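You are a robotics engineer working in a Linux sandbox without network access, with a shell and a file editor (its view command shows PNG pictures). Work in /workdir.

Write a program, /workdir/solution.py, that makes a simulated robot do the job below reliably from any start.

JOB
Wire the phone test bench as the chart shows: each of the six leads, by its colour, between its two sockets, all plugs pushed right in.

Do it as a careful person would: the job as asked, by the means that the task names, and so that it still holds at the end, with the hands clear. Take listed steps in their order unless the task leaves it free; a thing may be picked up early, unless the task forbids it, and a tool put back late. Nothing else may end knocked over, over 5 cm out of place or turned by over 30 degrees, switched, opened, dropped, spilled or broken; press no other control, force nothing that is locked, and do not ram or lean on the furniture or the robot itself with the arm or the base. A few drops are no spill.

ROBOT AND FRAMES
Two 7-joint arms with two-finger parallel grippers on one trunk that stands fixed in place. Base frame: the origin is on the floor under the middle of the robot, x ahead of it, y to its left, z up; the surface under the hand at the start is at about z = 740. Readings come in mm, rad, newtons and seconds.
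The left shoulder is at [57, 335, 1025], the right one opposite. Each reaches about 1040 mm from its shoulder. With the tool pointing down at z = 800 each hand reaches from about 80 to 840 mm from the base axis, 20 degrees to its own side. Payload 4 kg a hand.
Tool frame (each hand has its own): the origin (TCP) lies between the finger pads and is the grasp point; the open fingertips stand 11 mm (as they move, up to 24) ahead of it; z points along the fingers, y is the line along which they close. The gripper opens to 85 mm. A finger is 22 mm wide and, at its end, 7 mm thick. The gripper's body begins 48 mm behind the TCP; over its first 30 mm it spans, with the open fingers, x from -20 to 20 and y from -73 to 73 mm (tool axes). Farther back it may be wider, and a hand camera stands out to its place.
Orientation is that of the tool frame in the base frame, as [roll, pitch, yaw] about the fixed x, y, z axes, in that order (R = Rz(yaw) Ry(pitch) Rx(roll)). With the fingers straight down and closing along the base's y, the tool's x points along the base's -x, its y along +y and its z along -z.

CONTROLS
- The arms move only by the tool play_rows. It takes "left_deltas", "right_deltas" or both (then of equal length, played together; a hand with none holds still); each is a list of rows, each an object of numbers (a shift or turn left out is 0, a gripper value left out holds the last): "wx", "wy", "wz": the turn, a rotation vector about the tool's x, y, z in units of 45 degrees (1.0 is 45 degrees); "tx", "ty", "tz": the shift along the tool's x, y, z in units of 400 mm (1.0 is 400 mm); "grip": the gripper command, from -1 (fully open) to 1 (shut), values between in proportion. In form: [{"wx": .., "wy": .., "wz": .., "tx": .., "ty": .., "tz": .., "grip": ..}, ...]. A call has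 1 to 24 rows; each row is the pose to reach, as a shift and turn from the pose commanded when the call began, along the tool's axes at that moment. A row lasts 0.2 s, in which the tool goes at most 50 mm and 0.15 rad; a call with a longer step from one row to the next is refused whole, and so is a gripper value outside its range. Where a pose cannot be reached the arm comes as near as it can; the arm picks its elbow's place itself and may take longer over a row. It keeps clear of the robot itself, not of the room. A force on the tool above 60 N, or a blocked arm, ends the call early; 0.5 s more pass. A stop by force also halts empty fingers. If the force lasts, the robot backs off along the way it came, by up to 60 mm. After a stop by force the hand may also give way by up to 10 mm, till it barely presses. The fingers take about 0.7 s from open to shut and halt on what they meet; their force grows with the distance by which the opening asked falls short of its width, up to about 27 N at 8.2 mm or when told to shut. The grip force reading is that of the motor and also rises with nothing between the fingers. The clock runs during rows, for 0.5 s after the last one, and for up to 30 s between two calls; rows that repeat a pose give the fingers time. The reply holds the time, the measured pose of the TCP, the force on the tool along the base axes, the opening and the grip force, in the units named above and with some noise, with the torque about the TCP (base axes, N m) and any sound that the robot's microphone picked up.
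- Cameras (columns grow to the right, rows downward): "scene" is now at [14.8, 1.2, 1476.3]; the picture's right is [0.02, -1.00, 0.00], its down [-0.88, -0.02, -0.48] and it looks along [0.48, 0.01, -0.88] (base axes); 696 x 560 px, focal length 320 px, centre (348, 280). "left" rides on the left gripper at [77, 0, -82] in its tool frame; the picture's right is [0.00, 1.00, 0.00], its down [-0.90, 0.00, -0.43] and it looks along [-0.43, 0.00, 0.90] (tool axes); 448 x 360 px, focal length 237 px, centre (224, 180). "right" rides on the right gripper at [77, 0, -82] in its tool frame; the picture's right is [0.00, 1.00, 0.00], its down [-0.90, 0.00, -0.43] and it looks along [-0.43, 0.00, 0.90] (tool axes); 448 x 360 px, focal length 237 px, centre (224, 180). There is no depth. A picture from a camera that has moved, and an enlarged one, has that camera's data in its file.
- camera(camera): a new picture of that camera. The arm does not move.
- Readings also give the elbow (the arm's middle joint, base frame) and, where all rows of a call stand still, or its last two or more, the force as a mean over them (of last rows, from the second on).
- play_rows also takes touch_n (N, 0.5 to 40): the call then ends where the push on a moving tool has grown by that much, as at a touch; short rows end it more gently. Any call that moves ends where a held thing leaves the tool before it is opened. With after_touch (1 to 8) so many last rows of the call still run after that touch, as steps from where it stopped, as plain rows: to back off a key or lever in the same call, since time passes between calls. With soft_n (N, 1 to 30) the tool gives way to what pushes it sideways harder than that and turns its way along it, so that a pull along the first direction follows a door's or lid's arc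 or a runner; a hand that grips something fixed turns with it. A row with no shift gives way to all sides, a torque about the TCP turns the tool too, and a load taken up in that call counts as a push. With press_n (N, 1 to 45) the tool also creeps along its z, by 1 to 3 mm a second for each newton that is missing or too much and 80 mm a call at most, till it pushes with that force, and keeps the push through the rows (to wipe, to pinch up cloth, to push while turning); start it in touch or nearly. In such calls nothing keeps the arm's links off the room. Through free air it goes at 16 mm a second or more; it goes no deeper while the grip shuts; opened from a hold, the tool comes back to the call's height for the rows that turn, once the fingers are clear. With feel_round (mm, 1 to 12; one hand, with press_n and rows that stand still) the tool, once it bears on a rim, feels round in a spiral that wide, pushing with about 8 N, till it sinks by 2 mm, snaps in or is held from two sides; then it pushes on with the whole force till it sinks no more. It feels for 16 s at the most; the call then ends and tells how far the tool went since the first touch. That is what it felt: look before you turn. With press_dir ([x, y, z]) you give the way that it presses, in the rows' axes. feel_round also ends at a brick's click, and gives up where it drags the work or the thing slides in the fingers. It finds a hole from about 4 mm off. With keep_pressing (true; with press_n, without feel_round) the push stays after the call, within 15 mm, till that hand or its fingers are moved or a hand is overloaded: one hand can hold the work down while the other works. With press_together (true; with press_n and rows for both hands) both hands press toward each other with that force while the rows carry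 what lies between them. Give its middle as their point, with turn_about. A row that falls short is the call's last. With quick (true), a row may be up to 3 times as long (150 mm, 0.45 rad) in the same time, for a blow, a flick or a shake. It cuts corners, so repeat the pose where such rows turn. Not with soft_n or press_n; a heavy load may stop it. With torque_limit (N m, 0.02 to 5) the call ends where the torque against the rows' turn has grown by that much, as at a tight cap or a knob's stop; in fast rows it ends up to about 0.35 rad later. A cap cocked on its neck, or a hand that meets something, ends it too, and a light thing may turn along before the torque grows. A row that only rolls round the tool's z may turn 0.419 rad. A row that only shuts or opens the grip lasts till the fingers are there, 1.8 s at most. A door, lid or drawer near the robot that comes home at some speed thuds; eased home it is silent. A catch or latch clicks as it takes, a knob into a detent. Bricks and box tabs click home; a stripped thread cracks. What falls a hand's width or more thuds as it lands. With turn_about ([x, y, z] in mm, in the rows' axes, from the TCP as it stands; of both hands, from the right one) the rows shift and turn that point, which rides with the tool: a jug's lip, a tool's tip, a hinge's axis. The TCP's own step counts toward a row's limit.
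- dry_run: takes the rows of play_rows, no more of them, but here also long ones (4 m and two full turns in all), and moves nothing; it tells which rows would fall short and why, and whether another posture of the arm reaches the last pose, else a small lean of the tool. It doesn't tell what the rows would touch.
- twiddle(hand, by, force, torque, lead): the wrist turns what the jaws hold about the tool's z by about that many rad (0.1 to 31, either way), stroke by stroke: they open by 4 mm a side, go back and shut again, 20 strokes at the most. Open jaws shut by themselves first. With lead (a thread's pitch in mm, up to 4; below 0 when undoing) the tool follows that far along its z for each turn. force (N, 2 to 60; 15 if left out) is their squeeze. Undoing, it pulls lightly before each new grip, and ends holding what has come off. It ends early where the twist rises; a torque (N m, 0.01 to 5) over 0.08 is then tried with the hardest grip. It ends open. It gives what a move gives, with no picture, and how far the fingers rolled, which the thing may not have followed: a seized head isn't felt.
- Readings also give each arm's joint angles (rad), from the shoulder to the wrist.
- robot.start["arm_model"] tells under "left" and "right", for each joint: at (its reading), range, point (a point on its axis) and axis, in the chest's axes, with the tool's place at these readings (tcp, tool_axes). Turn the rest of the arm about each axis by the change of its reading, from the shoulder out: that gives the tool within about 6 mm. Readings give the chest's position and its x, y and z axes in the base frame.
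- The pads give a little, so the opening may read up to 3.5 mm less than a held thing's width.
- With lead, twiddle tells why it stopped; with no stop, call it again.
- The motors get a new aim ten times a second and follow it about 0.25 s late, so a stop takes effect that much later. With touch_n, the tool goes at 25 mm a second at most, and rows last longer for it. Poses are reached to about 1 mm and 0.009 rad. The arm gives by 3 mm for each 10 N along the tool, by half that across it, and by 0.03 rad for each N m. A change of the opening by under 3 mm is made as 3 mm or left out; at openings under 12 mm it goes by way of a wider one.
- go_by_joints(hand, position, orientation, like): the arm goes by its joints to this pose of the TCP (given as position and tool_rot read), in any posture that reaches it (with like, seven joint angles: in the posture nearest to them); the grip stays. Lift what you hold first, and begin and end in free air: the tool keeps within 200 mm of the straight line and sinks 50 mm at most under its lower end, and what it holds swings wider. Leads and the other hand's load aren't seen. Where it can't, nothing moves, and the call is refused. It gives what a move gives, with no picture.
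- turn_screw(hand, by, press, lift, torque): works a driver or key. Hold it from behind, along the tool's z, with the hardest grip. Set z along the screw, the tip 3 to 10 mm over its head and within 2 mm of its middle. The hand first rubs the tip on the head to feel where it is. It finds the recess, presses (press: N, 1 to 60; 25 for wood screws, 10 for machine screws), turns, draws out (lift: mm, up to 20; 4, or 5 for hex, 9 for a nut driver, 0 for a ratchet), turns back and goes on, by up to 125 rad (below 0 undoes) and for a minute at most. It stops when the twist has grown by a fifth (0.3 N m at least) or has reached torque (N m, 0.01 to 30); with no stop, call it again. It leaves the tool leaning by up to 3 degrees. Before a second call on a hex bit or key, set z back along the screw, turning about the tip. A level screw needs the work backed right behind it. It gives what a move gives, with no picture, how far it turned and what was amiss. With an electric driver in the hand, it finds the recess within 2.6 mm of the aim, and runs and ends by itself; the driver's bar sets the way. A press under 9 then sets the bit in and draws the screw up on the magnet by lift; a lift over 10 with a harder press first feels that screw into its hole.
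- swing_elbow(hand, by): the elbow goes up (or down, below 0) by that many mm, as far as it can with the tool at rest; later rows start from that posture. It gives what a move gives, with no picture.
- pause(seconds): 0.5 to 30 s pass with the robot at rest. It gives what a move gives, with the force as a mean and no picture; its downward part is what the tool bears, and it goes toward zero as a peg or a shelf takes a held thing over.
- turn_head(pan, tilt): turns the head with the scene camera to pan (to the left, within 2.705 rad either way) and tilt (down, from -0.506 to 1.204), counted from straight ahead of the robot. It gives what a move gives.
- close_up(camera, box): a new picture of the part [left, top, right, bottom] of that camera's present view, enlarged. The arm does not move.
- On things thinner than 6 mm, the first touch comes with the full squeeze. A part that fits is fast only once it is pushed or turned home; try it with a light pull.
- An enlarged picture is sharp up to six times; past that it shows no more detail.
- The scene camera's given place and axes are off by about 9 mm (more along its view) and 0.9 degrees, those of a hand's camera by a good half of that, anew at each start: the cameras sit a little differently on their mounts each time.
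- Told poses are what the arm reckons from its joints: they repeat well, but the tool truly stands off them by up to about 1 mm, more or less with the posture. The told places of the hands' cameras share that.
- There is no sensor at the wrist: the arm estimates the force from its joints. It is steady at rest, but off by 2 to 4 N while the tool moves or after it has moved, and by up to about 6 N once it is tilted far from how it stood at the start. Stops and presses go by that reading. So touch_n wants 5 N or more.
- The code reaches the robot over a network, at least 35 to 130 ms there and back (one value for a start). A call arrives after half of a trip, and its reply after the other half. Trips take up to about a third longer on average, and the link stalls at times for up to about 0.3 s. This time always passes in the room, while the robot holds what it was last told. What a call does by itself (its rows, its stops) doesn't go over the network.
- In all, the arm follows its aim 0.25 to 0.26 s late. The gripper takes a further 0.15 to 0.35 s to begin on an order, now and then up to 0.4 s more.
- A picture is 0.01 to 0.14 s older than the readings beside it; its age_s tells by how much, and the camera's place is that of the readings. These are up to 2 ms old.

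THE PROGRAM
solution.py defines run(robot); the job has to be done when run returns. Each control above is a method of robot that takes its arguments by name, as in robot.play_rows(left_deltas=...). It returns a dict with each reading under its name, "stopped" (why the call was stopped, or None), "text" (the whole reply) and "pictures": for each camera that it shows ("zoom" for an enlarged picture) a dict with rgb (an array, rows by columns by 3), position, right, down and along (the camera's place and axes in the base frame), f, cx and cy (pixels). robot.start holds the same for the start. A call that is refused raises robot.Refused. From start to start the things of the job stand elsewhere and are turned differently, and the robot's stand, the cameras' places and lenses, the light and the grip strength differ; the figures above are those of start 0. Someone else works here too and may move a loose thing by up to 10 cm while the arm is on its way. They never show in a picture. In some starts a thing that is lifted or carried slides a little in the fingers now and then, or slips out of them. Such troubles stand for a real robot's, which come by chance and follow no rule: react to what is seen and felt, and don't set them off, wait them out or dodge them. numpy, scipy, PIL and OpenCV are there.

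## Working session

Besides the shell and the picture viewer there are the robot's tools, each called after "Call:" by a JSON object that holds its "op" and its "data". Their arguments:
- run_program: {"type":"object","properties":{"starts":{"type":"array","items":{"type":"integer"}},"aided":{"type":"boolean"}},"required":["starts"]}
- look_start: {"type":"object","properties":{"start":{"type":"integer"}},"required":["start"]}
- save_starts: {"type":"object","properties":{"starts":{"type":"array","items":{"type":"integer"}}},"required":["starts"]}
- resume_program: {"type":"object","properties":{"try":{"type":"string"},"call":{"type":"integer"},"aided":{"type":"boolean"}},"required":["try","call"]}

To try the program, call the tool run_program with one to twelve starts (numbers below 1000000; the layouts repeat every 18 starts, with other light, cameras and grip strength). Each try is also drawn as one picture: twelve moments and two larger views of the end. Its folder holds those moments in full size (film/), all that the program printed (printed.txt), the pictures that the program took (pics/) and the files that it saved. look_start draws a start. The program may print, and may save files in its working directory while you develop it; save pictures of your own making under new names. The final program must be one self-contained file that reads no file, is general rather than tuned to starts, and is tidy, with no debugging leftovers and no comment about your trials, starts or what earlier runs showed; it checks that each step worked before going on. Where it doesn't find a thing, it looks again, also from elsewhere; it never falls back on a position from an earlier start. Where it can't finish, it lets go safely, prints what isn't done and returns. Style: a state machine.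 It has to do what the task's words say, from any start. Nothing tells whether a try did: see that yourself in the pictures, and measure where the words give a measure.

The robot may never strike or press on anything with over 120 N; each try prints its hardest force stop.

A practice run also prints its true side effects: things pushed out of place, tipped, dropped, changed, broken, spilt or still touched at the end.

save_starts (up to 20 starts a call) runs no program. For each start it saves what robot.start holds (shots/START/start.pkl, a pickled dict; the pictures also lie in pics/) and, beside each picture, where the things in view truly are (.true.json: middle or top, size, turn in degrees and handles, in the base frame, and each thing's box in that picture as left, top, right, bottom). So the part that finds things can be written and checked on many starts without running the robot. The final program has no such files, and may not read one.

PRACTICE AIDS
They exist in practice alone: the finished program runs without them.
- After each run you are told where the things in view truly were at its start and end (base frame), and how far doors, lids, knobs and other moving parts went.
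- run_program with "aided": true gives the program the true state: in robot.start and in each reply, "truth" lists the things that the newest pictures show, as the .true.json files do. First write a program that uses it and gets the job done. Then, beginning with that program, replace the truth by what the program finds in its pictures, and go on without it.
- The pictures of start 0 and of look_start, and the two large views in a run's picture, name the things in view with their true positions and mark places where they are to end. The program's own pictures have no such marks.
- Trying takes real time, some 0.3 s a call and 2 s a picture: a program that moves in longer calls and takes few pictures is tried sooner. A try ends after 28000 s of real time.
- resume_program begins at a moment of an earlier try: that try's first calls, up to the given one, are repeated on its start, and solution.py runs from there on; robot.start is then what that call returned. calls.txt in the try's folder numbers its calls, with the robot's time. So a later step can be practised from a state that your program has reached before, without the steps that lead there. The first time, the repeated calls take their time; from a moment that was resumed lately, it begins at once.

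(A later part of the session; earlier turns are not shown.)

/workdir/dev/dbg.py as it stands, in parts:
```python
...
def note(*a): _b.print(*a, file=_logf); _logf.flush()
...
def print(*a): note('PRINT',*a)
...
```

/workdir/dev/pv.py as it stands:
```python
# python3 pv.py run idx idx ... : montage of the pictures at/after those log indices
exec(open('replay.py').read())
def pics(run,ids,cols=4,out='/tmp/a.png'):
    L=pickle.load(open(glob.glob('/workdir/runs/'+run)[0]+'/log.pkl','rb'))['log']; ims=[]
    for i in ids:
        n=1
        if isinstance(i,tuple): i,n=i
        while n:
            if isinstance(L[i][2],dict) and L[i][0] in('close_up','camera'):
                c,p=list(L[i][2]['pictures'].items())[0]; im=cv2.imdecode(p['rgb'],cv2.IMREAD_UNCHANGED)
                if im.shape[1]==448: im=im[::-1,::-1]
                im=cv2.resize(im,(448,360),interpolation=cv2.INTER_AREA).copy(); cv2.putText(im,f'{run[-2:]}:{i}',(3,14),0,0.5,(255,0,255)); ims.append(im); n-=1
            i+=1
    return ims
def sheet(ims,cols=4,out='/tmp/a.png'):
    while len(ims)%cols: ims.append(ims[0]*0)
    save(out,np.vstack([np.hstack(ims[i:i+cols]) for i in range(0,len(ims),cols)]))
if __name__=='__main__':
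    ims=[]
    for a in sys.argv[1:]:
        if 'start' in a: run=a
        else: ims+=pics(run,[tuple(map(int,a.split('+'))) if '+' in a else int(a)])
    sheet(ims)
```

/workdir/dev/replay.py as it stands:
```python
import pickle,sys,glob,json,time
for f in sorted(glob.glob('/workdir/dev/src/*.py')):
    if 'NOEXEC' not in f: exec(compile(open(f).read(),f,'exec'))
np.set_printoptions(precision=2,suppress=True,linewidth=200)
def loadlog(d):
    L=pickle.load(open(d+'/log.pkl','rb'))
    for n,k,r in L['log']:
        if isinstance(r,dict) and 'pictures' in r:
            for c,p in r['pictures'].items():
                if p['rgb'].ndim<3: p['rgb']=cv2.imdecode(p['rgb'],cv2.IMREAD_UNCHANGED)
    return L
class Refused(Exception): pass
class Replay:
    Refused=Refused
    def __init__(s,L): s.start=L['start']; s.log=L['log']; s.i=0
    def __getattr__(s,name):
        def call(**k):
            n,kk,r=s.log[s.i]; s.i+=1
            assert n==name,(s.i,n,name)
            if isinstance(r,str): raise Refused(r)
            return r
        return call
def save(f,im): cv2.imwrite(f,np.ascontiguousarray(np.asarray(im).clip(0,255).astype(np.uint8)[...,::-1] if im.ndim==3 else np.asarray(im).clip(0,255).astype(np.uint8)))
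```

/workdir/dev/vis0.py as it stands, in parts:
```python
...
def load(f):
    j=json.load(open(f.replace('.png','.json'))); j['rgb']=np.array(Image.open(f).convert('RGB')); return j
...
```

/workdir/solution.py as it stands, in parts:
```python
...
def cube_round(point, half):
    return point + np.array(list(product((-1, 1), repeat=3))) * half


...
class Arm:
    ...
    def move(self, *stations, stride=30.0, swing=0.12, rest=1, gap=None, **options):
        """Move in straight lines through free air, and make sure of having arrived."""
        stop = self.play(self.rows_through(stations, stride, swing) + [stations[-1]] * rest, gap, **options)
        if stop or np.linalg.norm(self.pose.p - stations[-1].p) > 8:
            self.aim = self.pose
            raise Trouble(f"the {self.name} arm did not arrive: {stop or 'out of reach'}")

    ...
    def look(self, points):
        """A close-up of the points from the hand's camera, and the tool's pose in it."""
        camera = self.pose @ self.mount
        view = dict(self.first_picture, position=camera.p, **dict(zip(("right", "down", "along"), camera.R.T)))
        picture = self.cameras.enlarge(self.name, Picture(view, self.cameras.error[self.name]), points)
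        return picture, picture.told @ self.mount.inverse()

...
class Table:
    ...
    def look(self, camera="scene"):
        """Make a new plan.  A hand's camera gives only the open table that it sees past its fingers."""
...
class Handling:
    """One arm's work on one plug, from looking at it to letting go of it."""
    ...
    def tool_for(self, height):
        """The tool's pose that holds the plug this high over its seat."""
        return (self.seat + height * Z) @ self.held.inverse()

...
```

View /tmp/a.png

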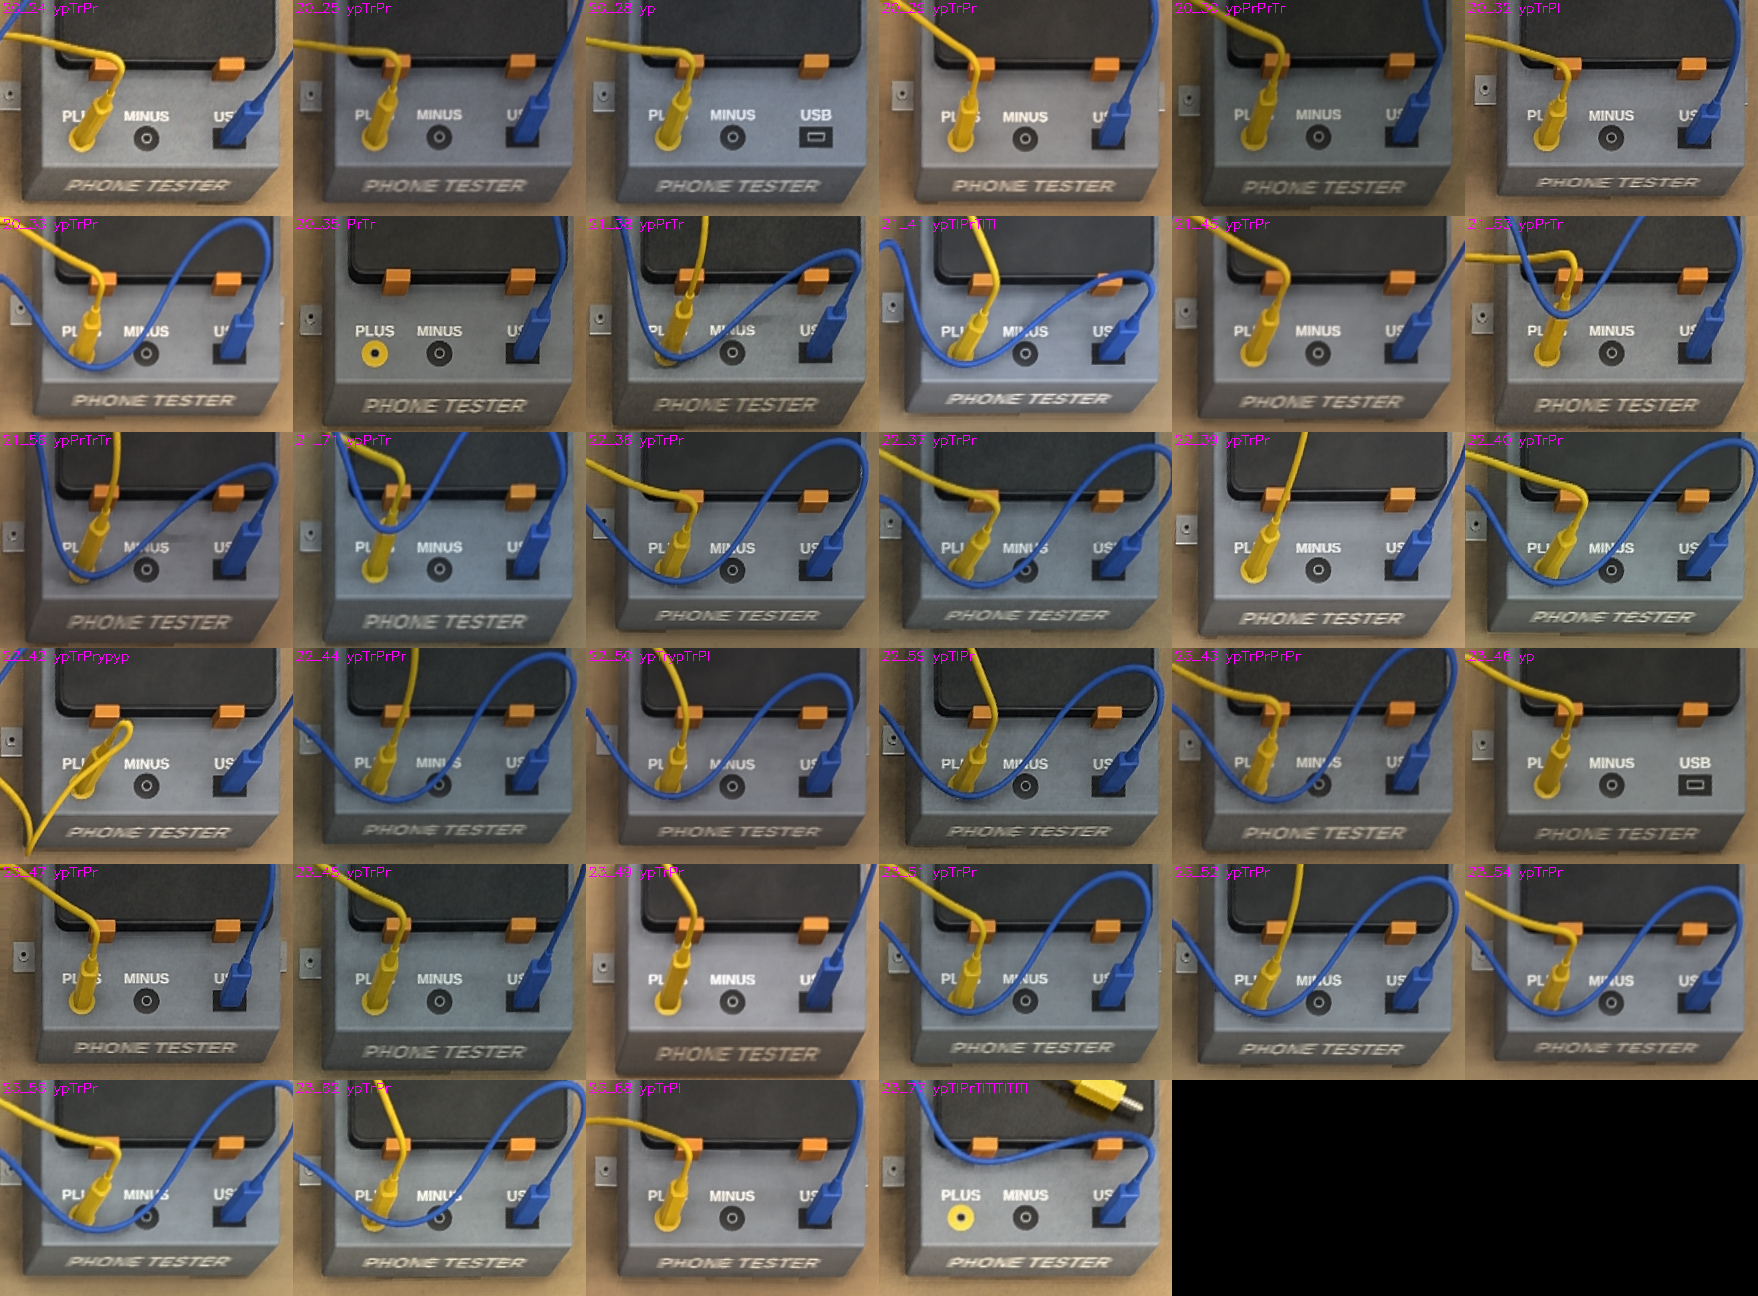

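```bash
cd /workdir/dev && cat hy.py; cat build.sh; cat e8.py; head -5 ../runs/023_start43/calls.txt; sed -n '560,566p' ../runs/023_start43/calls.txt; grep -n "^== " ../runs/023_start43/notes.txt ../runs/023_start55/notes.txt| cut -c1-140
```

```text
# hybrid resume: replay an earlier try's log with its own source, then go on live with the present source (+ EXTRA)
import glob as _glob, gc as _gc
class Hybrid(Logged):
    def __init__(s, robot):
        Logged.__init__(s, robot); s.old=_pickle.load(open(f'/workdir/runs/{RUN}/log.pkl','rb')); now=robot.start['clock']
        clocks=[abs(r['clock']-now) if isinstance(r,dict) and 'clock' in r else 1e9 for _,_,r in s.old['log']]
        s.n=N if N else int(np.argmin(clocks))+1; s.start=s.old['start']; s.live=False
    def switch(s):
        s.live=True; g=globals(); old={k:v for k,v in g.items() if isinstance(v,type) and k in('Job','Arm','Handling','Planner','Table','Bench','Room','Cameras','Chain')}
        keep=g['run']; exec(''.join(open(f).read() for f in sorted(_glob.glob('/workdir/dev/src/*.py'))),g); g['run']=keep
        for o in _gc.get_objects():
            for k,c in old.items():
                if type(o) is c: o.__class__=g[k]
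        _logf.seek(0); _logf.truncate(); note('LIVE from',s.n); exec(EXTRA,g)
    def __getattr__(s, name):
        def call(**k):
            if len(s.log)<s.n:
                nm,kk,r=s.old['log'][len(s.log)]; assert nm==name,(len(s.log),nm,name); s.log.append((nm,kk,r if isinstance(r,str) else {a:b for a,b in r.items() if a!='pictures'}))
                if len(s.log)==s.n: s.switch()
                if isinstance(r,str): raise s.Refused(r)
                s.clock=r.get('clock',s.clock)
                return dict(r,pictures={c:dict(p,rgb=cv2.imdecode(p['rgb'],cv2.IMREAD_UNCHANGED)) for c,p in r.get('pictures',{}).items()})
            return Logged.__getattr__(s,name)(**k)
        return call
class Done(BaseException): pass
def run(robot):
    global JOB
    robot=Hybrid(robot); job=None
    try:
        JOB=job=Job(robot); job.run(job.survey); note('END',len(job.plugged),robot.clock)
    except Done: note('DONE')
    except Exception: note(_tb.format_exc())
    finally: robot.save(origin=job.bench.origin,error=job.cameras.error,yaw=job.bench.yaw,offsets=job.bench.offsets,gain=job.cameras.gain)
#!/bin/bash
cd /workdir/dev
if [ "$1" = final ]; then cat src/*.py | grep -v '#DBG' > ../solution.py; else cat src/*.py dbg.py $1 > ../solution.py; fi
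python3 -m py_compile ../solution.py && echo built

_inspect=Job.inspect; _done=set()
def inspect(self):
    st=_inspect(self)
    key=(self.colour,len(self.sockets_of(self.colour,True))) if self.colour else None
    if key in (('blue',1),('black',0),('green',1)) and key not in _done and st==self.choose:
        _done.add(key); note('FORCED SEARCH',key,[(p.pose.p-self.bench.origin).round().tolist() for p in self.plugs[self.colour]]); self.plugs[self.colour]=[]; return self.search
    return st
Job.inspect=inspect
1 4.7 s go_by_joints
2 9.0 s go_by_joints
3 10.1 s turn_head
4 10.1 s camera
5 10.2 s close_up
560 997.7 s play_rows
561 998.6 s play_rows
562 999.5 s play_rows
563 1000.5 s play_rows
564 1001.4 s play_rows
565 1003.0 s play_rows
566 1004.1 s play_rows
../runs/023_start43/notes.txt:3:== red meter in left 45 1.3 [-106.1   132.36    5.5 ] -100 floor 0.8 call 51 97.5
../runs/023_start43/notes.txt:24:== red supply plus left 37 2.6 [-136.38  237.13    5.5 ] 140 floor 0.8 call 98 186.4
../runs/023_start43/notes.txt:45:== yellow phone plus right 30 3.8 [ -48.64 -269.12    5.5 ] -90 floor 0.8 call 146 274.4
../runs/023_start43/notes.txt:68:== yellow meter out right 45 1.3 [-204.6    43.89    5.5 ] 135 floor 0.8 call 200 388.9
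../runs/023_start43/notes.txt:91:== white supply usb right 45 1.2 [-84.08 -12.15   4.45] 95 floor 0.8 call 250 461.6
../runs/023_start43/notes.txt:113:== white tester in left 30 2.5 [ -58.15 -174.09    4.45] -100 floor 0.8 call 293 527.1
../runs/023_start43/notes.txt:135:== blue tester out right 45 1.4 [-143.96  101.09    4.45] 85 floor 0.8 call 339 595.6
../runs/023_start43/notes.txt:157:== blue phone usb right 45 2.2 [-145.23 -324.1     4.45] -160 floor 4.4 call 383 664.5
../runs/023_start43/notes.txt:213:== blue phone usb right 45 2.4 [-142.56 -323.02    4.45] -165 floor 4.4 call 473 833.7
../runs/023_start43/notes.txt:239:== unplug blue call 532 931.9
../runs/023_start43/notes.txt:260:== blue phone usb right 45 1.5 [-149.99 -382.1     4.45] -140 floor 4.4 call 575 1017.5
../runs/023_start43/notes.txt:282:== green supply earth left 45 1.2 [-182.95   94.18    5.5 ] -95 floor 0.8 call 623 1101.0
../runs/023_start43/notes.txt:302:== green earth point left 37 2.7 [-115.41  393.69    5.5 ] 170 floor 0.8 call 665 1167.9
../runs/023_start43/notes.txt:322:== black supply minus left 45 1.8 [-233.76  294.14    5.5 ] 90 floor 0.8 call 708 1245.5
../runs/023_start43/notes.txt:342:== black phone minus right 53 1.9 [-228.53 -305.3     5.5 ] -110 floor 0.8 call 750 1326.5
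../runs/023_start43/notes.txt:390:== black phone minus right 45 1.4 [-228.72 -299.88    5.5 ] -130 floor 0.8 call 834 1473.6
../runs/023_start55/notes.txt:3:== red supply plus right 45 1.3 [-100.16  441.96    5.5 ] 100 floor 0.8 call 53 104.8
../runs/023_start55/notes.txt:25:== red meter in left 37 1.8 [-115.71   13.26    5.5 ] -130 floor 4.4 call 100 201.6
../runs/023_start55/notes.txt:51:== yellow phone plus right 45 2.3 [ -87.73 -206.14    5.5 ] -90 floor 0.8 call 152 276.6
../runs/023_start55/notes.txt:72:== yellow meter out right 45 1.3 [-146.66   84.63    5.5 ] 115 floor 0.8 call 201 386.8
../runs/023_start55/notes.txt:91:== white supply usb right 37 1.7 [-56.11 -19.32   4.45] 90 floor 0.8 call 244 452.6
../runs/023_start55/notes.txt:127:== white tester in left 45 1.7 [-178.26  309.74    4.45] 140 floor 0.8 call 305 579.4
../runs/023_start55/notes.txt:171:== blue tester out right 61 2.5 [-130.38  -20.37    4.45] 95 floor 0.8 call 375 694.3
../runs/023_start55/notes.txt:192:== blue phone usb right 61 2.9 [-206.   -331.3     4.45] -145 floor 4.4 call 421 792.5
../runs/023_start55/notes.txt:211:== green supply earth left 45 1.9 [-166.78   56.03    5.5 ] -90 floor 0.8 call 467 892.2
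../runs/023_start55/notes.txt:230:== green earth point left 45 1.6 [-142.71  371.18    5.5 ] 180 floor 0.8 call 508 978.7
../runs/023_start55/notes.txt:248:== black supply minus left 45 1.2 [-227.04  398.09    5.5 ] 95 floor 0.8 call 550 1042.1
../runs/023_start55/notes.txt:269:== black phone minus right 45 3.0 [-191.41 -319.74    5.5 ] -105 floor 0.8 call 601 1167.0
../runs/023_start55/notes.txt:303:== doubt phone minus call 657 1242.1
../runs/023_start55/notes.txt:336:== black phone minus right 45 3.0 [-193.8 -317.7    5.5] -125 floor 0.8 call 706 1320.6
```

```bash
cd /workdir/dev && for r in 020_start24 020_start25 020_start29 020_start30 020_start32 021_start45 022_start39 022_start42 023_start47 023_start48 023_start49 023_start68 M 020_start33 021_start38 021_start41 021_start53 022_start36 022_start37 022_start40 022_start44 022_start50 022_start59 023_start43 023_start51 023_start52 023_start54 023_start55 023_start62; do [ $r = M ] && echo M && continue; echo $r $(awk '/^== /{b=($2=="blue"||$3=="blue")} b&&/^== blue|lay/' ../runs/$r/notes.txt | tail -3 | sed 's/floor.*//; s/== blue//; s/\.[0-9]*//g' | tr -s ' ' | tr '\n' '|'); done; python3 pv.py 023_start47 409+2 023_start49 440+2 023_start55 421+1 464+2 023_start43 382+1
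```

```text
020_start24 tester out right 53 1 [-123 13 4] 90 | phone usb right 53 2 [-130 -381 4] -135 |
020_start25 tester out right 45 1 [-144 101 4] 85 | phone usb right 45 1 [-145 -326 4] -155 |
020_start29 tester out right 45 1 [-94 -70 4] 85 | phone usb right 45 2 [ -83 -412 4] -115 |
020_start30 phone usb right 45 1 [-108 -310 4] -85 | phone usb right 45 1 [-118 -314 4] -115 | tester out right 45 1 [-121 -60 4] 135 |
020_start32 tester out right 45 1 [-178 76 4] 105 | phone usb left 37 4 [ -82 -349 4] -115 |
021_start45 tester out right 45 1 [-113 -59 4] 90 | phone usb right 45 1 [-110 -403 4] -120 |
022_start39 tester out right 45 1 [-130 56 4] 95 | phone usb right 45 1 [-103 -353 4] -135 |
022_start42 tester out right 53 1 [-123 13 4] 90 | phone usb right 53 2 [-130 -382 4] -135 |
023_start47 tester out right 45 1 [-94 -71 4] 85 | phone usb right 45 2 [ -82 -413 4] -115 |
023_start48 tester out right 45 1 [-112 65 4] 80 | phone usb right 45 1 [-115 -359 4] -140 |
023_start49 tester out right 45 1 [-100 11 4] 90 | phone usb right 37 2 [-143 -373 4] -140 |
023_start68 tester out right 45 1 [-181 75 4] 105 | phone usb left 37 4 [ -85 -346 4] -125 |
M
020_start33 tester out right 45 1 [-129 -46 4] 95 | lay [-179 -334 5 ] 0 0 371| phone usb right 53 2 [-154 -369 4] -140 |
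021_start38 lay [-171 -113 5 ] 0 70 348| lay [-132 -86 5 ] 0 35 414| tester out right 45 1 [-117 -57 4] 125 |
021_start41 tester out left 30 3 [-149 -102 4] 170 |PRINT stopped 341 play_rows stopped in row 1 (right hand): the held thing left the tool; the commanded pose is now the measured one| tester out left 30 3 [-136 -75 4] 160 |
021_start53 phone usb right 45 1 [ -39 -421 4] -80 | tester out right 37 1 [-102 -43 4] 120 |
022_start36 tester out right 45 1 [-119 27 4] 90 | lay [-204 -309 5 ] 20 -70 335| phone usb right 61 3 [-196 -332 4] -145 |
022_start37 tester out right 61 2 [-129 -19 4] 90 | lay [-204 -309 5 ] 0 0 358| phone usb right 61 3 [-177 -338 4] -160 |
022_start40 tester out right 53 1 [-126 -22 4] 100 | lay [-171 -341 5 ] 0 35 389| phone usb right 53 2 [-151 -370 4] -140 |
022_start44 phone usb right 61 3 [-218 -323 4] -175 |PRINT stopped 394 play_rows stopped in row 7 (right hand): the force on the tool changed by as much as was asked; the commanded pose now lies on the row's line, as far along as the tool got| phone usb right 61 3 [-208 -321 4] -175 |
022_start50 tester out right 45 1 [-192 48 4] 110 | lay [-204 -309 5 ] 0 -70 558| phone usb left 45 1 [-181 -323 4] -145 |
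022_start59 tester out left 30 2 [-52 -13 4] 60 | lay [-204 -309 5 ] 0 -70 287| phone usb right 61 3 [-191 -321 4] -155 |
023_start43 phone usb right 45 2 [-142 -323 4] -165 | lay [-171 -341 5 ] 0 35 542| phone usb right 45 1 [-149 -382 4] -140 |
023_start51 tester out right 45 1 [-128 -46 4] 95 | lay [-171 -341 5 ] 0 -35 341| phone usb right 53 2 [-149 -374 4] -135 |
023_start52 tester out right 45 1 [-129 -49 4] 105 | lay [-171 -341 5 ] 0 -35 356| phone usb right 53 2 [-151 -373 4] -135 |
023_start54 tester out right 53 1 [-118 26 4] 85 | lay [-204 -309 5 ] 0 -35 377| phone usb right 61 3 [-182 -342 4] -145 |
023_start55 tester out right 61 2 [-130 -20 4] 95 | lay [-204 -309 5 ] 40 -70 390| phone usb right 61 2 [-206 -331 4] -145 |
023_start62 tester out right 53 1 [-120 -71 4] 100 | lay [-218 -290 5 ] 0 -70 338| phone usb right 61 3 [-223 -321 4] 175 |
```

```bash
cd /workdir/dev && cat > hyb.sh <<'EOF'
#!/bin/bash
# hyb.sh RUN SRCDIR N EXTRAFILE
cd /workdir/dev
{ cat $2/*.py dbg.py; echo "RUN='$1'; N=$3; EXTRA=open('/workdir/dev/${4:-none.py}').read()"; cat hy.py; } > ../solution.py
python3 -m py_compile ../solution.py && echo built
EOF
chmod +x hyb.sh; touch none.py
cat > x3.py <<'EOF'
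_line_up=Handling.line_up
def line_up(self):
    arm=self.arm; front=arm.aim
    for dy in (0,40):
        arm.move(front+(-10,dy,0),stride=10,rest=2); arm.look(cube_round(self.seat.p+15*Z,45)); note('pic',len(arm.robot.log)-1)
    arm.move(front+35*Z, self.tool_for(65), stride=10)
    arm.look(cube_round(self.seat.p+15*Z,45))
    _line_up(self)
Handling.line_up=line_up
_ph=Handling.push_home
def push_home(self):
    self.arm.look(cube_round(self.seat.p+15*Z,35))
    try: _ph(self)
    finally: self.arm.look(cube_round(self.seat.p+15*Z,35))
Handling.push_home=push_home
EOF
./hyb.sh 023_start43 /tmp/src_023 752 x3.py; sed -n '750,754p' ../runs/023_start43/calls.txt
```

```text
built
750 1339.0 s go_by_joints
751 1341.0 s go_by_joints
752 1343.0 s play_rows
753 1343.0 s close_up
754 1344.8 s play_rows
```

Call:
{"op": "resume_program", "data": {"try": "023_start43", "call": 752}}

```text
start 43: the program ran to its end; ended at 1852 s after 313 calls; force stops 0; side effects: none; picture: runs/024_start43/film.png
truly, at the start (base frame, mm): black lead middle [380.0, -36.0, 742.0]; black plug middle [377.0, 284.0, 745.0], turned 0.0 degrees; black plug middle [381.0, -355.0, 745.0], turned -180.0 degrees; green lead middle [444.0, 254.0, 743.0]; green plug middle [459.0, 402.0, 745.0], turned -6.0 degrees; green plug middle [428.0, 105.0, 745.0], turned 174.0 degrees; white lead middle [521.0, -215.0, 742.0]; white plug middle [527.0, -24.0, 744.0], turned 5.0 degrees; white plug middle [492.0, -405.0, 744.0], turned 169.0 degrees; red lead middle [541.0, 298.0, 743.0]; red plug middle [573.0, 454.0, 745.0], turned -12.0 degrees; red plug middle [506.0, 142.0, 745.0], turned 168.0 degrees; blue lead middle [470.0, -88.0, 742.0]; blue plug middle [465.0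, 89.0, 744.0], turned 1.0 degrees; blue plug middle [473.0, -264.0, 744.0], turned -179.0 degrees; yellow lead middle [567.0, -54.0, 742.0]
truly, at the end (base frame, mm): black lead middle [604.0, -29.0, 812.0]; black plug middle [610.0, 207.0, 815.0], turned 90.0 degrees; green lead middle [606.0, 259.0, 828.0]; green plug middle [610.0, 245.0, 815.0], turned 44.0 degrees; green plug middle [610.0, 335.0, 781.0], turned -155.0 degrees; white lead middle [622.0, 17.0, 839.0]; white plug middle [610.0, 128.0, 817.0], turned 90.0 degrees; red lead middle [639.0, 118.0, 866.0]; red plug middle [610.0, 169.0, 815.0], turned 90.0 degrees; red plug middle [610.0, 39.0, 797.0], turned 90.0 degrees; blue lead middle [615.0, -239.0, 809.0]; blue plug middle [610.0, -136.0, 785.0], turned 90.0 degrees; blue plug middle [610.0, -319.0, 788.0], turned 89.0 degrees; yellow lead middle [653.0, -101.0, 834.0]; yellow plug middle [610.0, -9.0, 797.0], turned 91.0 degrees; eye cup middle [434.0, 640.0, 747.0], turned -90.0 degrees
```

```bash
cd /workdir/dev && grep -v "seated" ../runs/024_start43/notes.txt | cut -c1-110 | grep -v "wiggle\|push" | head -60; python3 pv.py 024_start43 765+12
```

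```text
LIVE from 752
PRINT the right arm did not arrive: out of reach
TROUBLE the right arm did not arrive: out of reach 753
plugs {'black': [[-230.0, -306.0, 6.0, -110, 0.8]]}
== black phone minus right 53 1.9 [-229.53 -306.3     5.5 ] -110 floor 0.8 call 759 1389.9
  fine [-229.75 -303.95    6.04] [-0.02  0.31  0.95] 0.66 moved [-0.22  2.35  0.54] flat 6.413904303225763 0.6
  grip 45 1.4 12.7 [-0.73 -0.48 -0.  ] 0.89 None [ 5.97  0.   32.55]
  hold [-0.49 -0.11  0.   -0.01 -0.   -0.09] 0 12.7 [0.2 2.1 0.1]
pic 775
pic 777
  hold [ 0.02 -0.06  0.   -0.01  0.01 -0.26] 0 12.7 [ 1.2  0.9 -1.6]
  socket [ 0.81 -1.07 -0.  ] 0.95
  rim 1.99 [-1.6  0.2  3.6]
  poke 4.0 -0.24 [-1.3 -0.7  5.2]
  poke 4.0 -0.04 [-1.7 -0.4  6.3]
  poke 4.0 0.26 [-3.8 -0.4  5. ]
  poke 4.0 -0.04 [-1.2 -0.1  6.3]
  poke 4.0 3.26 [ 0.1 -1.6 -0.6]
  poke 6.5 4.52 [ 0.1 -1.   2.1]
  found 3.0 0.0 1.6
  withdraw [-0.71 -0.    0.71] None [ 1.  -0.2 -2.7]
== doubt supply earth call 828 1492.7
  regrip 11.2
  hold [-4.27  0.24  0.    0.02 -0.   -0.08] 0 11.2 [-6.1 -3.6  4.5]
  hold [-0.02  0.02 -0.01 -0.   -0.01 -0.08] 0 11.2 [-5.2 -2.6  4.5]
PRINT the green plug has slid back between the fingers
TROUBLE the green plug has slid back between the fingers 853
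  withdraw [0.07 0.7  0.71] None [-0.3 -2.  -3.2]
plugs {'green': [[-69.0, 383.0, 5.0, 55, 0.93]]}
== green supply earth left 45 1.5 [-68.66 382.68   5.5 ] 55 floor 0.8 call 866 1550.6
  fine [-68.98 381.15   6.58] [-0.01  0.01  1.  ] 0.78 moved [-0.32 -1.53  1.08] flat 6.719508417908628 0.78
  grip 45 1.7 12.7 [-0.05 -0.23  0.  ] 0.54 None [ 5.34  0.   32.75]
  hold [ 1.21  0.36 -0.04  0.08 -0.01  0.46] 0 12.7 [-5.  -3.2  4. ]
pic 882
pic 884
  hold [-0.07 -0.31 -0.03  0.02 -0.04  0.19] 0 12.7 [-2.8 -1.2  4. ]
  socket [0.35 1.19 0.  ] 0.96
  rim -0.08 [-7.9 -3.   8.7]
  poke 4.0 3.7 [-5.5 -2.6  5.9]
  poke 6.5 4.42 [-6.  -1.7  7.7]
  found 0 0.0 -0.6
  withdraw [-0.71 -0.    0.71] None [-3.1 -1.7  1.5]
== doubt earth point call 924 1634.9
  regrip 0.0
PRINT the green plug slipped out of the fingers
TROUBLE the green plug slipped out of the fingers 929
  withdraw [-0.71 -0.    0.71] None [-5.9 -3.5 -0.5]
plugs {'green': [[-110.0, 160.0, 6.0, 140, 0.93]]}
== green earth point right 30 2.7 [-110.36  160.07    5.5 ] 140 floor 0.8 call 937 1677.5
  fine [-109.53  161.36    4.16] [-0.25  0.04  0.97] 0.83 moved [ 0.84  1.28 -1.34] flat 5.607122715325659 0.5
  grip 45 1.8 11.2 [ 0.04  1.13 -0.  ] 0.35 None [ 5.81 -0.   33.11]
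  hold [-0.48 -0.73  0.01  0.    0.    0.01] 0 11.2 [ 0.4 -0.5  1. ]
pic 953
pic 955
  hold [0.26 0.02 0.01 0.09 0.01 0.12] 0 11.2 [ 0.4 -0.3 -1.9]
  socket [0.68 0.34 0.  ] 0.73
  rim 0.77 [-1.  -1.4  3.5]
  poke 4.0 -0.08 [-1.2 -1.8  1.5]
  poke 4.0 0.18 [-1.4  0.   0.4]
  poke 4.0 -0.0 [-1.3 -1.4  2. ]
```

View /tmp/a.png

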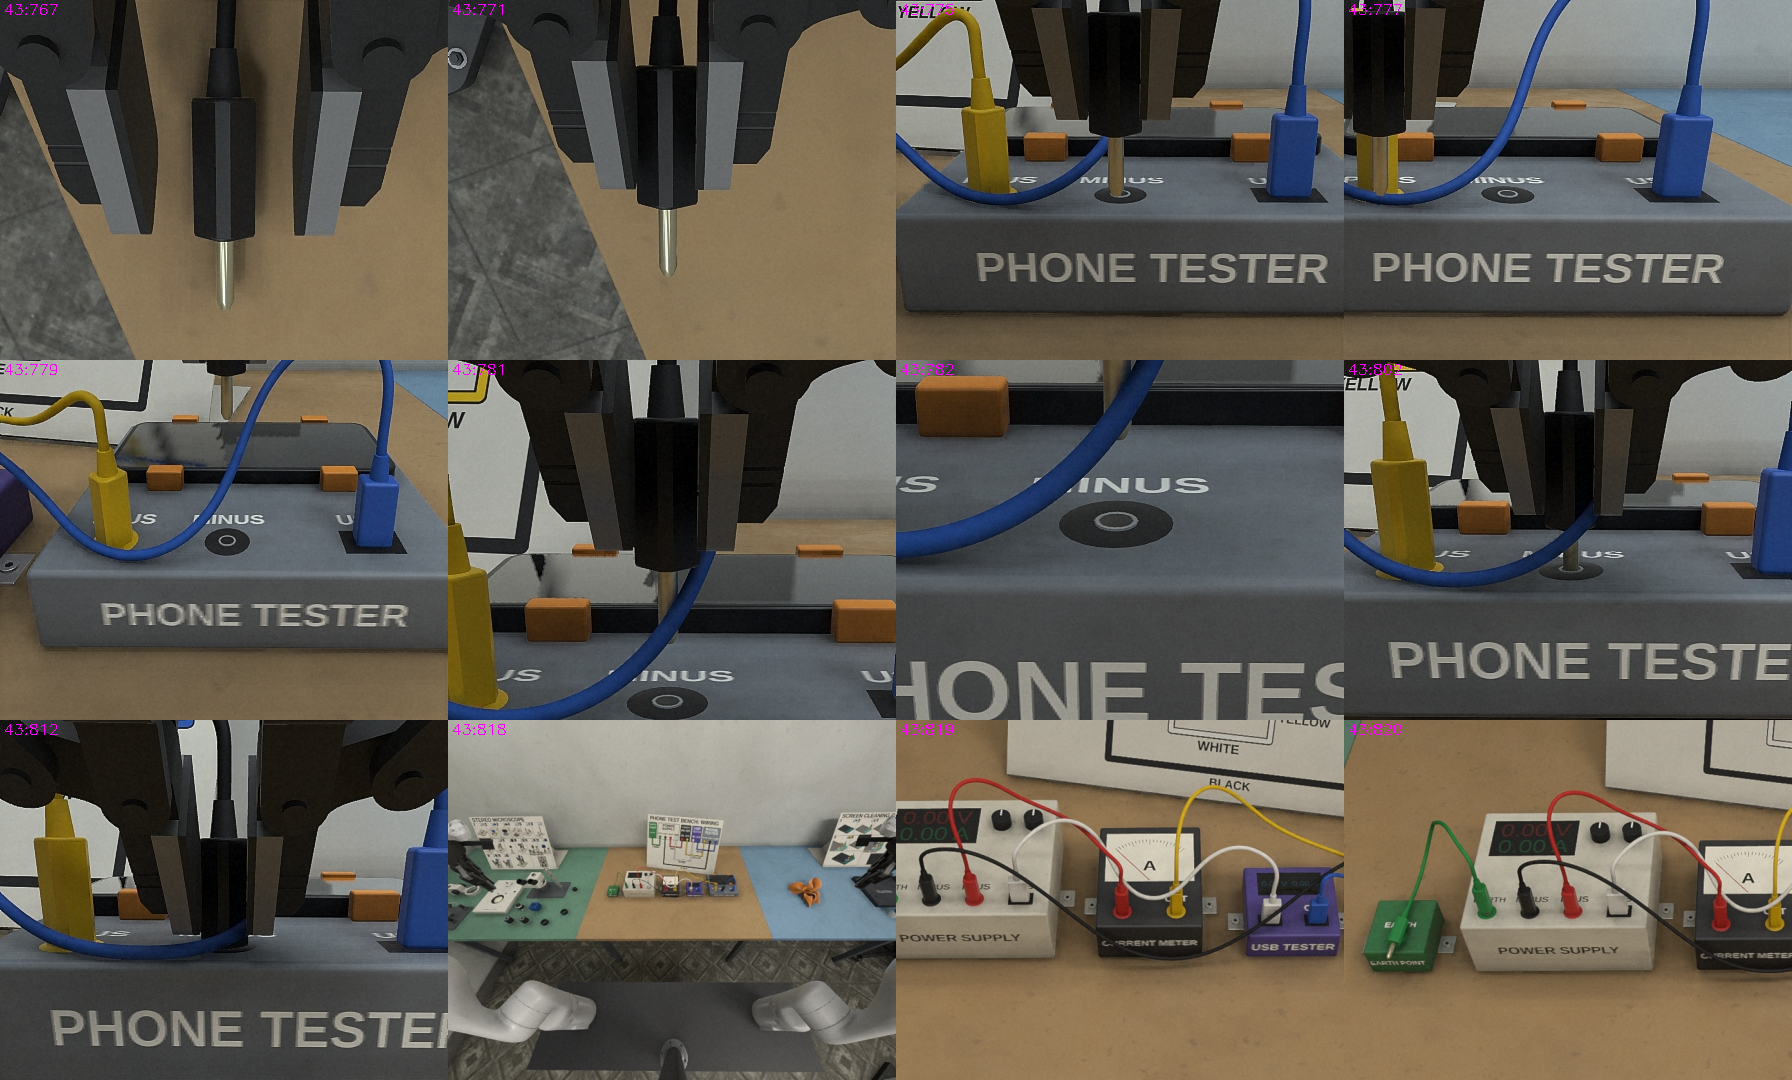

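```bash
cd /workdir/dev && grep -n "seated\|doubt\|END\|PRINT" ../runs/024_start43/notes.txt | cut -c1-110 | head -14;  sed -n '21,60p' ../runs/024_start43/notes.txt | grep "push\|hold\|wiggle\|regrip" | cut -c1-90; tail -3 ../runs/024_start43/notes.txt
```

```text
2:PRINT the right arm did not arrive: out of reach
30:  seated meter in 0.1 0.67 0.4 [(0.1, 0.67), (1.8, 0.58), (6.3, 0.51)]
31:  seated supply plus -0.7 0.56 0.35 [(-0.7, 0.56), (2.9, 0.46), (6.2, 0.39)]
32:  seated phone plus -0.1 0.57 0.26 [(-0.1, 0.57), (3.3, 0.53), (4.9, 0.44)]
33:  seated meter out 0.8 0.46 0.4 [(0.8, 0.46), (3.1, 0.42), (6.4, 0.42)]
34:  seated supply usb -0.1 0.37 0.59 [(-0.1, 0.37), (2.9, 0.18), (6.1, 0.1)]
35:  seated tester in -0.1 0.78 0.5 [(-0.1, 0.78), (2.0, 0.51), (5.7, 0.38)]
36:  seated tester out -0.4 0.71 0.57 [(-0.4, 0.71), (2.1, 0.42), (5.8, 0.32)]
37:  seated phone usb 0.2 0.82 0.53 [(0.2, 0.82), (3.1, 0.45), (3.3, 0.45)]
38:  seated supply earth 4.5 0.69 0.58 [(0.9, 0.46), (4.3, 0.68), (4.5, 0.69)]
39:== doubt supply earth call 828 1492.7
57:PRINT the green plug has slid back between the fingers
83:  seated meter in 0.2 0.67 0.36 [(0.2, 0.67), (2.8, 0.55), (6.3, 0.51)]
84:  seated supply plus -0.5 0.42 0.32 [(-0.5, 0.42), (2.6, 0.28), (5.9, 0.26)]
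  push 1.0 [-5.54  0.09  0.01] [-1.8 -1.6  7.5] False
  push -0.5 [-5.18  0.05 -0.04] [-3.2 -2.  10.1] False
  push -2.0 [-4.93 -0.11 -0.13] [-4.2 -2.1 12. ] False
  push -3.5 [-4.87 -0.12 -0.29] [-5.1 -2.2 13.7] False
  push -5.0 [-4.73 -0.1  -0.37] [-4.2 -2.2 14.5] False
  push -6.5 [-4.31 -0.03 -0.18] [-5.3 -2.5 17.8] False
  push -8.0 [ 0.13 -0.31 -0.13] [-2.4 -1.9 12.2] True
  push -9.5 [ 0.09 -0.31 -0.19] [-3.4 -1.8 14.5] True
  regrip 11.2
  hold [-4.27  0.24  0.    0.02 -0.   -0.08] 0 11.2 [-6.1 -3.6  4.5]
  push 0.5 [-4.53  0.16 -0.42] [-2.4  0.4  6.9] False
  push -1.0 [-4.57  0.22 -0.36] [-3.   0.4  8.6] False
  push -2.5 [-4.44  0.12 -0.33] [-4.2  0.7 11.9] False
  push -4.0 [-4.18  0.18 -0.38] [-4.8  1.  13.3] False
  push -5.5 [-4.05  0.05 -0.05] [-4.2  0.8 14.5] False
  push -7.0 [-2.31  0.06 -0.  ] [-3.1  2.1 15.1] False
  push -8.5 [-2.21  0.06 -0.  ] [-4.1  2.3 17.3] False
  push -10.0 [-2.3   0.06  0.01] [-3.1  2.4 20.4] False
  push -1.8 [-2.23 -0.   -0.12] [-2.2  1.9  7.7] False
  push -3.3 [-2.27 -0.04 -0.17] [-2.8  2.   9.5] False
  push -4.8 [-2.19 -0.04 -0.19] [-4.   2.4 13.1] False
  push -6.3 [-2.19  0.06 -0.09] [-4.5  2.7 14.8] False
  push -7.8 [-2.18  0.06 -0.18] [-3.8  2.8 17.8] False
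  push -9.3 [-2.21  0.06 -0.1 ] [-4.4  3.  19.5] False
  hold [-0.02  0.02 -0.01 -0.   -0.01 -0.08] 0 11.2 [-5.2 -2.6  4.5]
  seated earth point 0.1 0.38 0.17 [(0.1, 0.38), (2.8, 0.34), (6.0, 0.35)]
PRINT All twelve plugs are in.
END 12 1849.3
```

```bash
cd /workdir/dev && python3 - <<'EOF'
import pickle,numpy as np
np.set_printoptions(precision=2,suppress=True,linewidth=200)
D=pickle.load(open('/workdir/runs/023_start77/log.pkl','rb')); L=D['log']
for i in list(range(1106,1112))+list(range(1127,1131)):
    n,k,r=L[i]
    if n in('play_rows','go_by_joints'): print(i,n,np.array(r['left_position'])-D['origin'],r['left_joint angles'],k.get('like'),r['stopped'],[l for l in r['text'].split('\n') if 'short' in l or 'reach' in l][:2])
print(D['start']['arm_model']['left']['range'])
EOF
python3 pv.py 023_start77 981+1 986+2 996+1 1001+6 1104+2
```

```text
1107 go_by_joints [-119.91 -362.63  299.51] [1.025, 1.072, -1.115, 0.777, 1.625, 1.299, -1.173] [1.0104009598960417, 1.09634481964262, -1.2043764874956753, 0.7806789493258696, 1.7019046497304904, 1.3333912819668334, -1.172626500924265] None []
1108 go_by_joints [-119.71 -363.23  104.31] [0.97, 1.281, -1.009, 1.033, 1.845, 1.115, -1.545] [0.954258061518352, 1.309861508303175, -1.0856275011352607, 1.0329876791708832, 1.9032709968826536, 1.161777901492284, -1.5301963344915348] None []
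1109 play_rows [-160.91 -382.33  104.51] [1.063, 1.292, -0.993, 0.972, 1.824, 1.152, -1.557] None None ['left hand out of reach, approached as far as the arm can: row 2 (row 2: the arm would meet the other arm; short by 12.0 mm and 0.0 rad)']
1110 play_rows [-160.91 -382.43  104.81] [1.063, 1.292, -0.993, 0.972, 1.824, 1.152, -1.557] None None []
1111 go_by_joints [130.79 268.37 517.51] [-0.019, 0.347, -0.799, 1.185, 0.998, 1.328, -0.133] [-0.018500000000000072, 0.34600000000000003, -0.7965, 1.186, 0.997, 1.326, -0.12849999999999995] None []
1127 go_by_joints [-236.91 -287.63  300.11] [0.876, 1.096, -1.6, 1.204, 1.761, 1.592, -1.278] [0.8814340521997656, 1.15215536842217, -1.6998795254776196, 1.206876226557574, 1.848575073742262, 1.662115871579676, -1.262736521530706] None []
1128 go_by_joints [-236.81 -287.63  105.71] [0.833, 1.431, -1.543, 1.456, 2.075, 1.522, -1.525] [0.8318979588218443, 1.426824037217256, -1.5398268930375434, 1.4551650644833825, 2.069176906292779, 1.5160724411338449, -1.5212799551587708] None []
1129 play_rows [-281.71 -305.03  106.11] [0.937, 1.431, -1.536, 1.401, 2.075, 1.555, -1.566] None None ['left hand out of reach, approached as far as the arm can: row 2 (row 2: the arm would meet the other arm; short by 7.0 mm and 0.0 rad)']
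1130 play_rows [-282.21 -304.63  106.11] [0.937, 1.431, -1.538, 1.405, 2.073, 1.555, -1.566] None None []
[[-3.05433, 3.05433], [-2.19911, 2.19911], [-3.05433, 3.05433], [0.03491, 2.53073], [-3.05433, 3.05433], [-2.04204, 2.04204], [-3.05433, 3.05433]]
```

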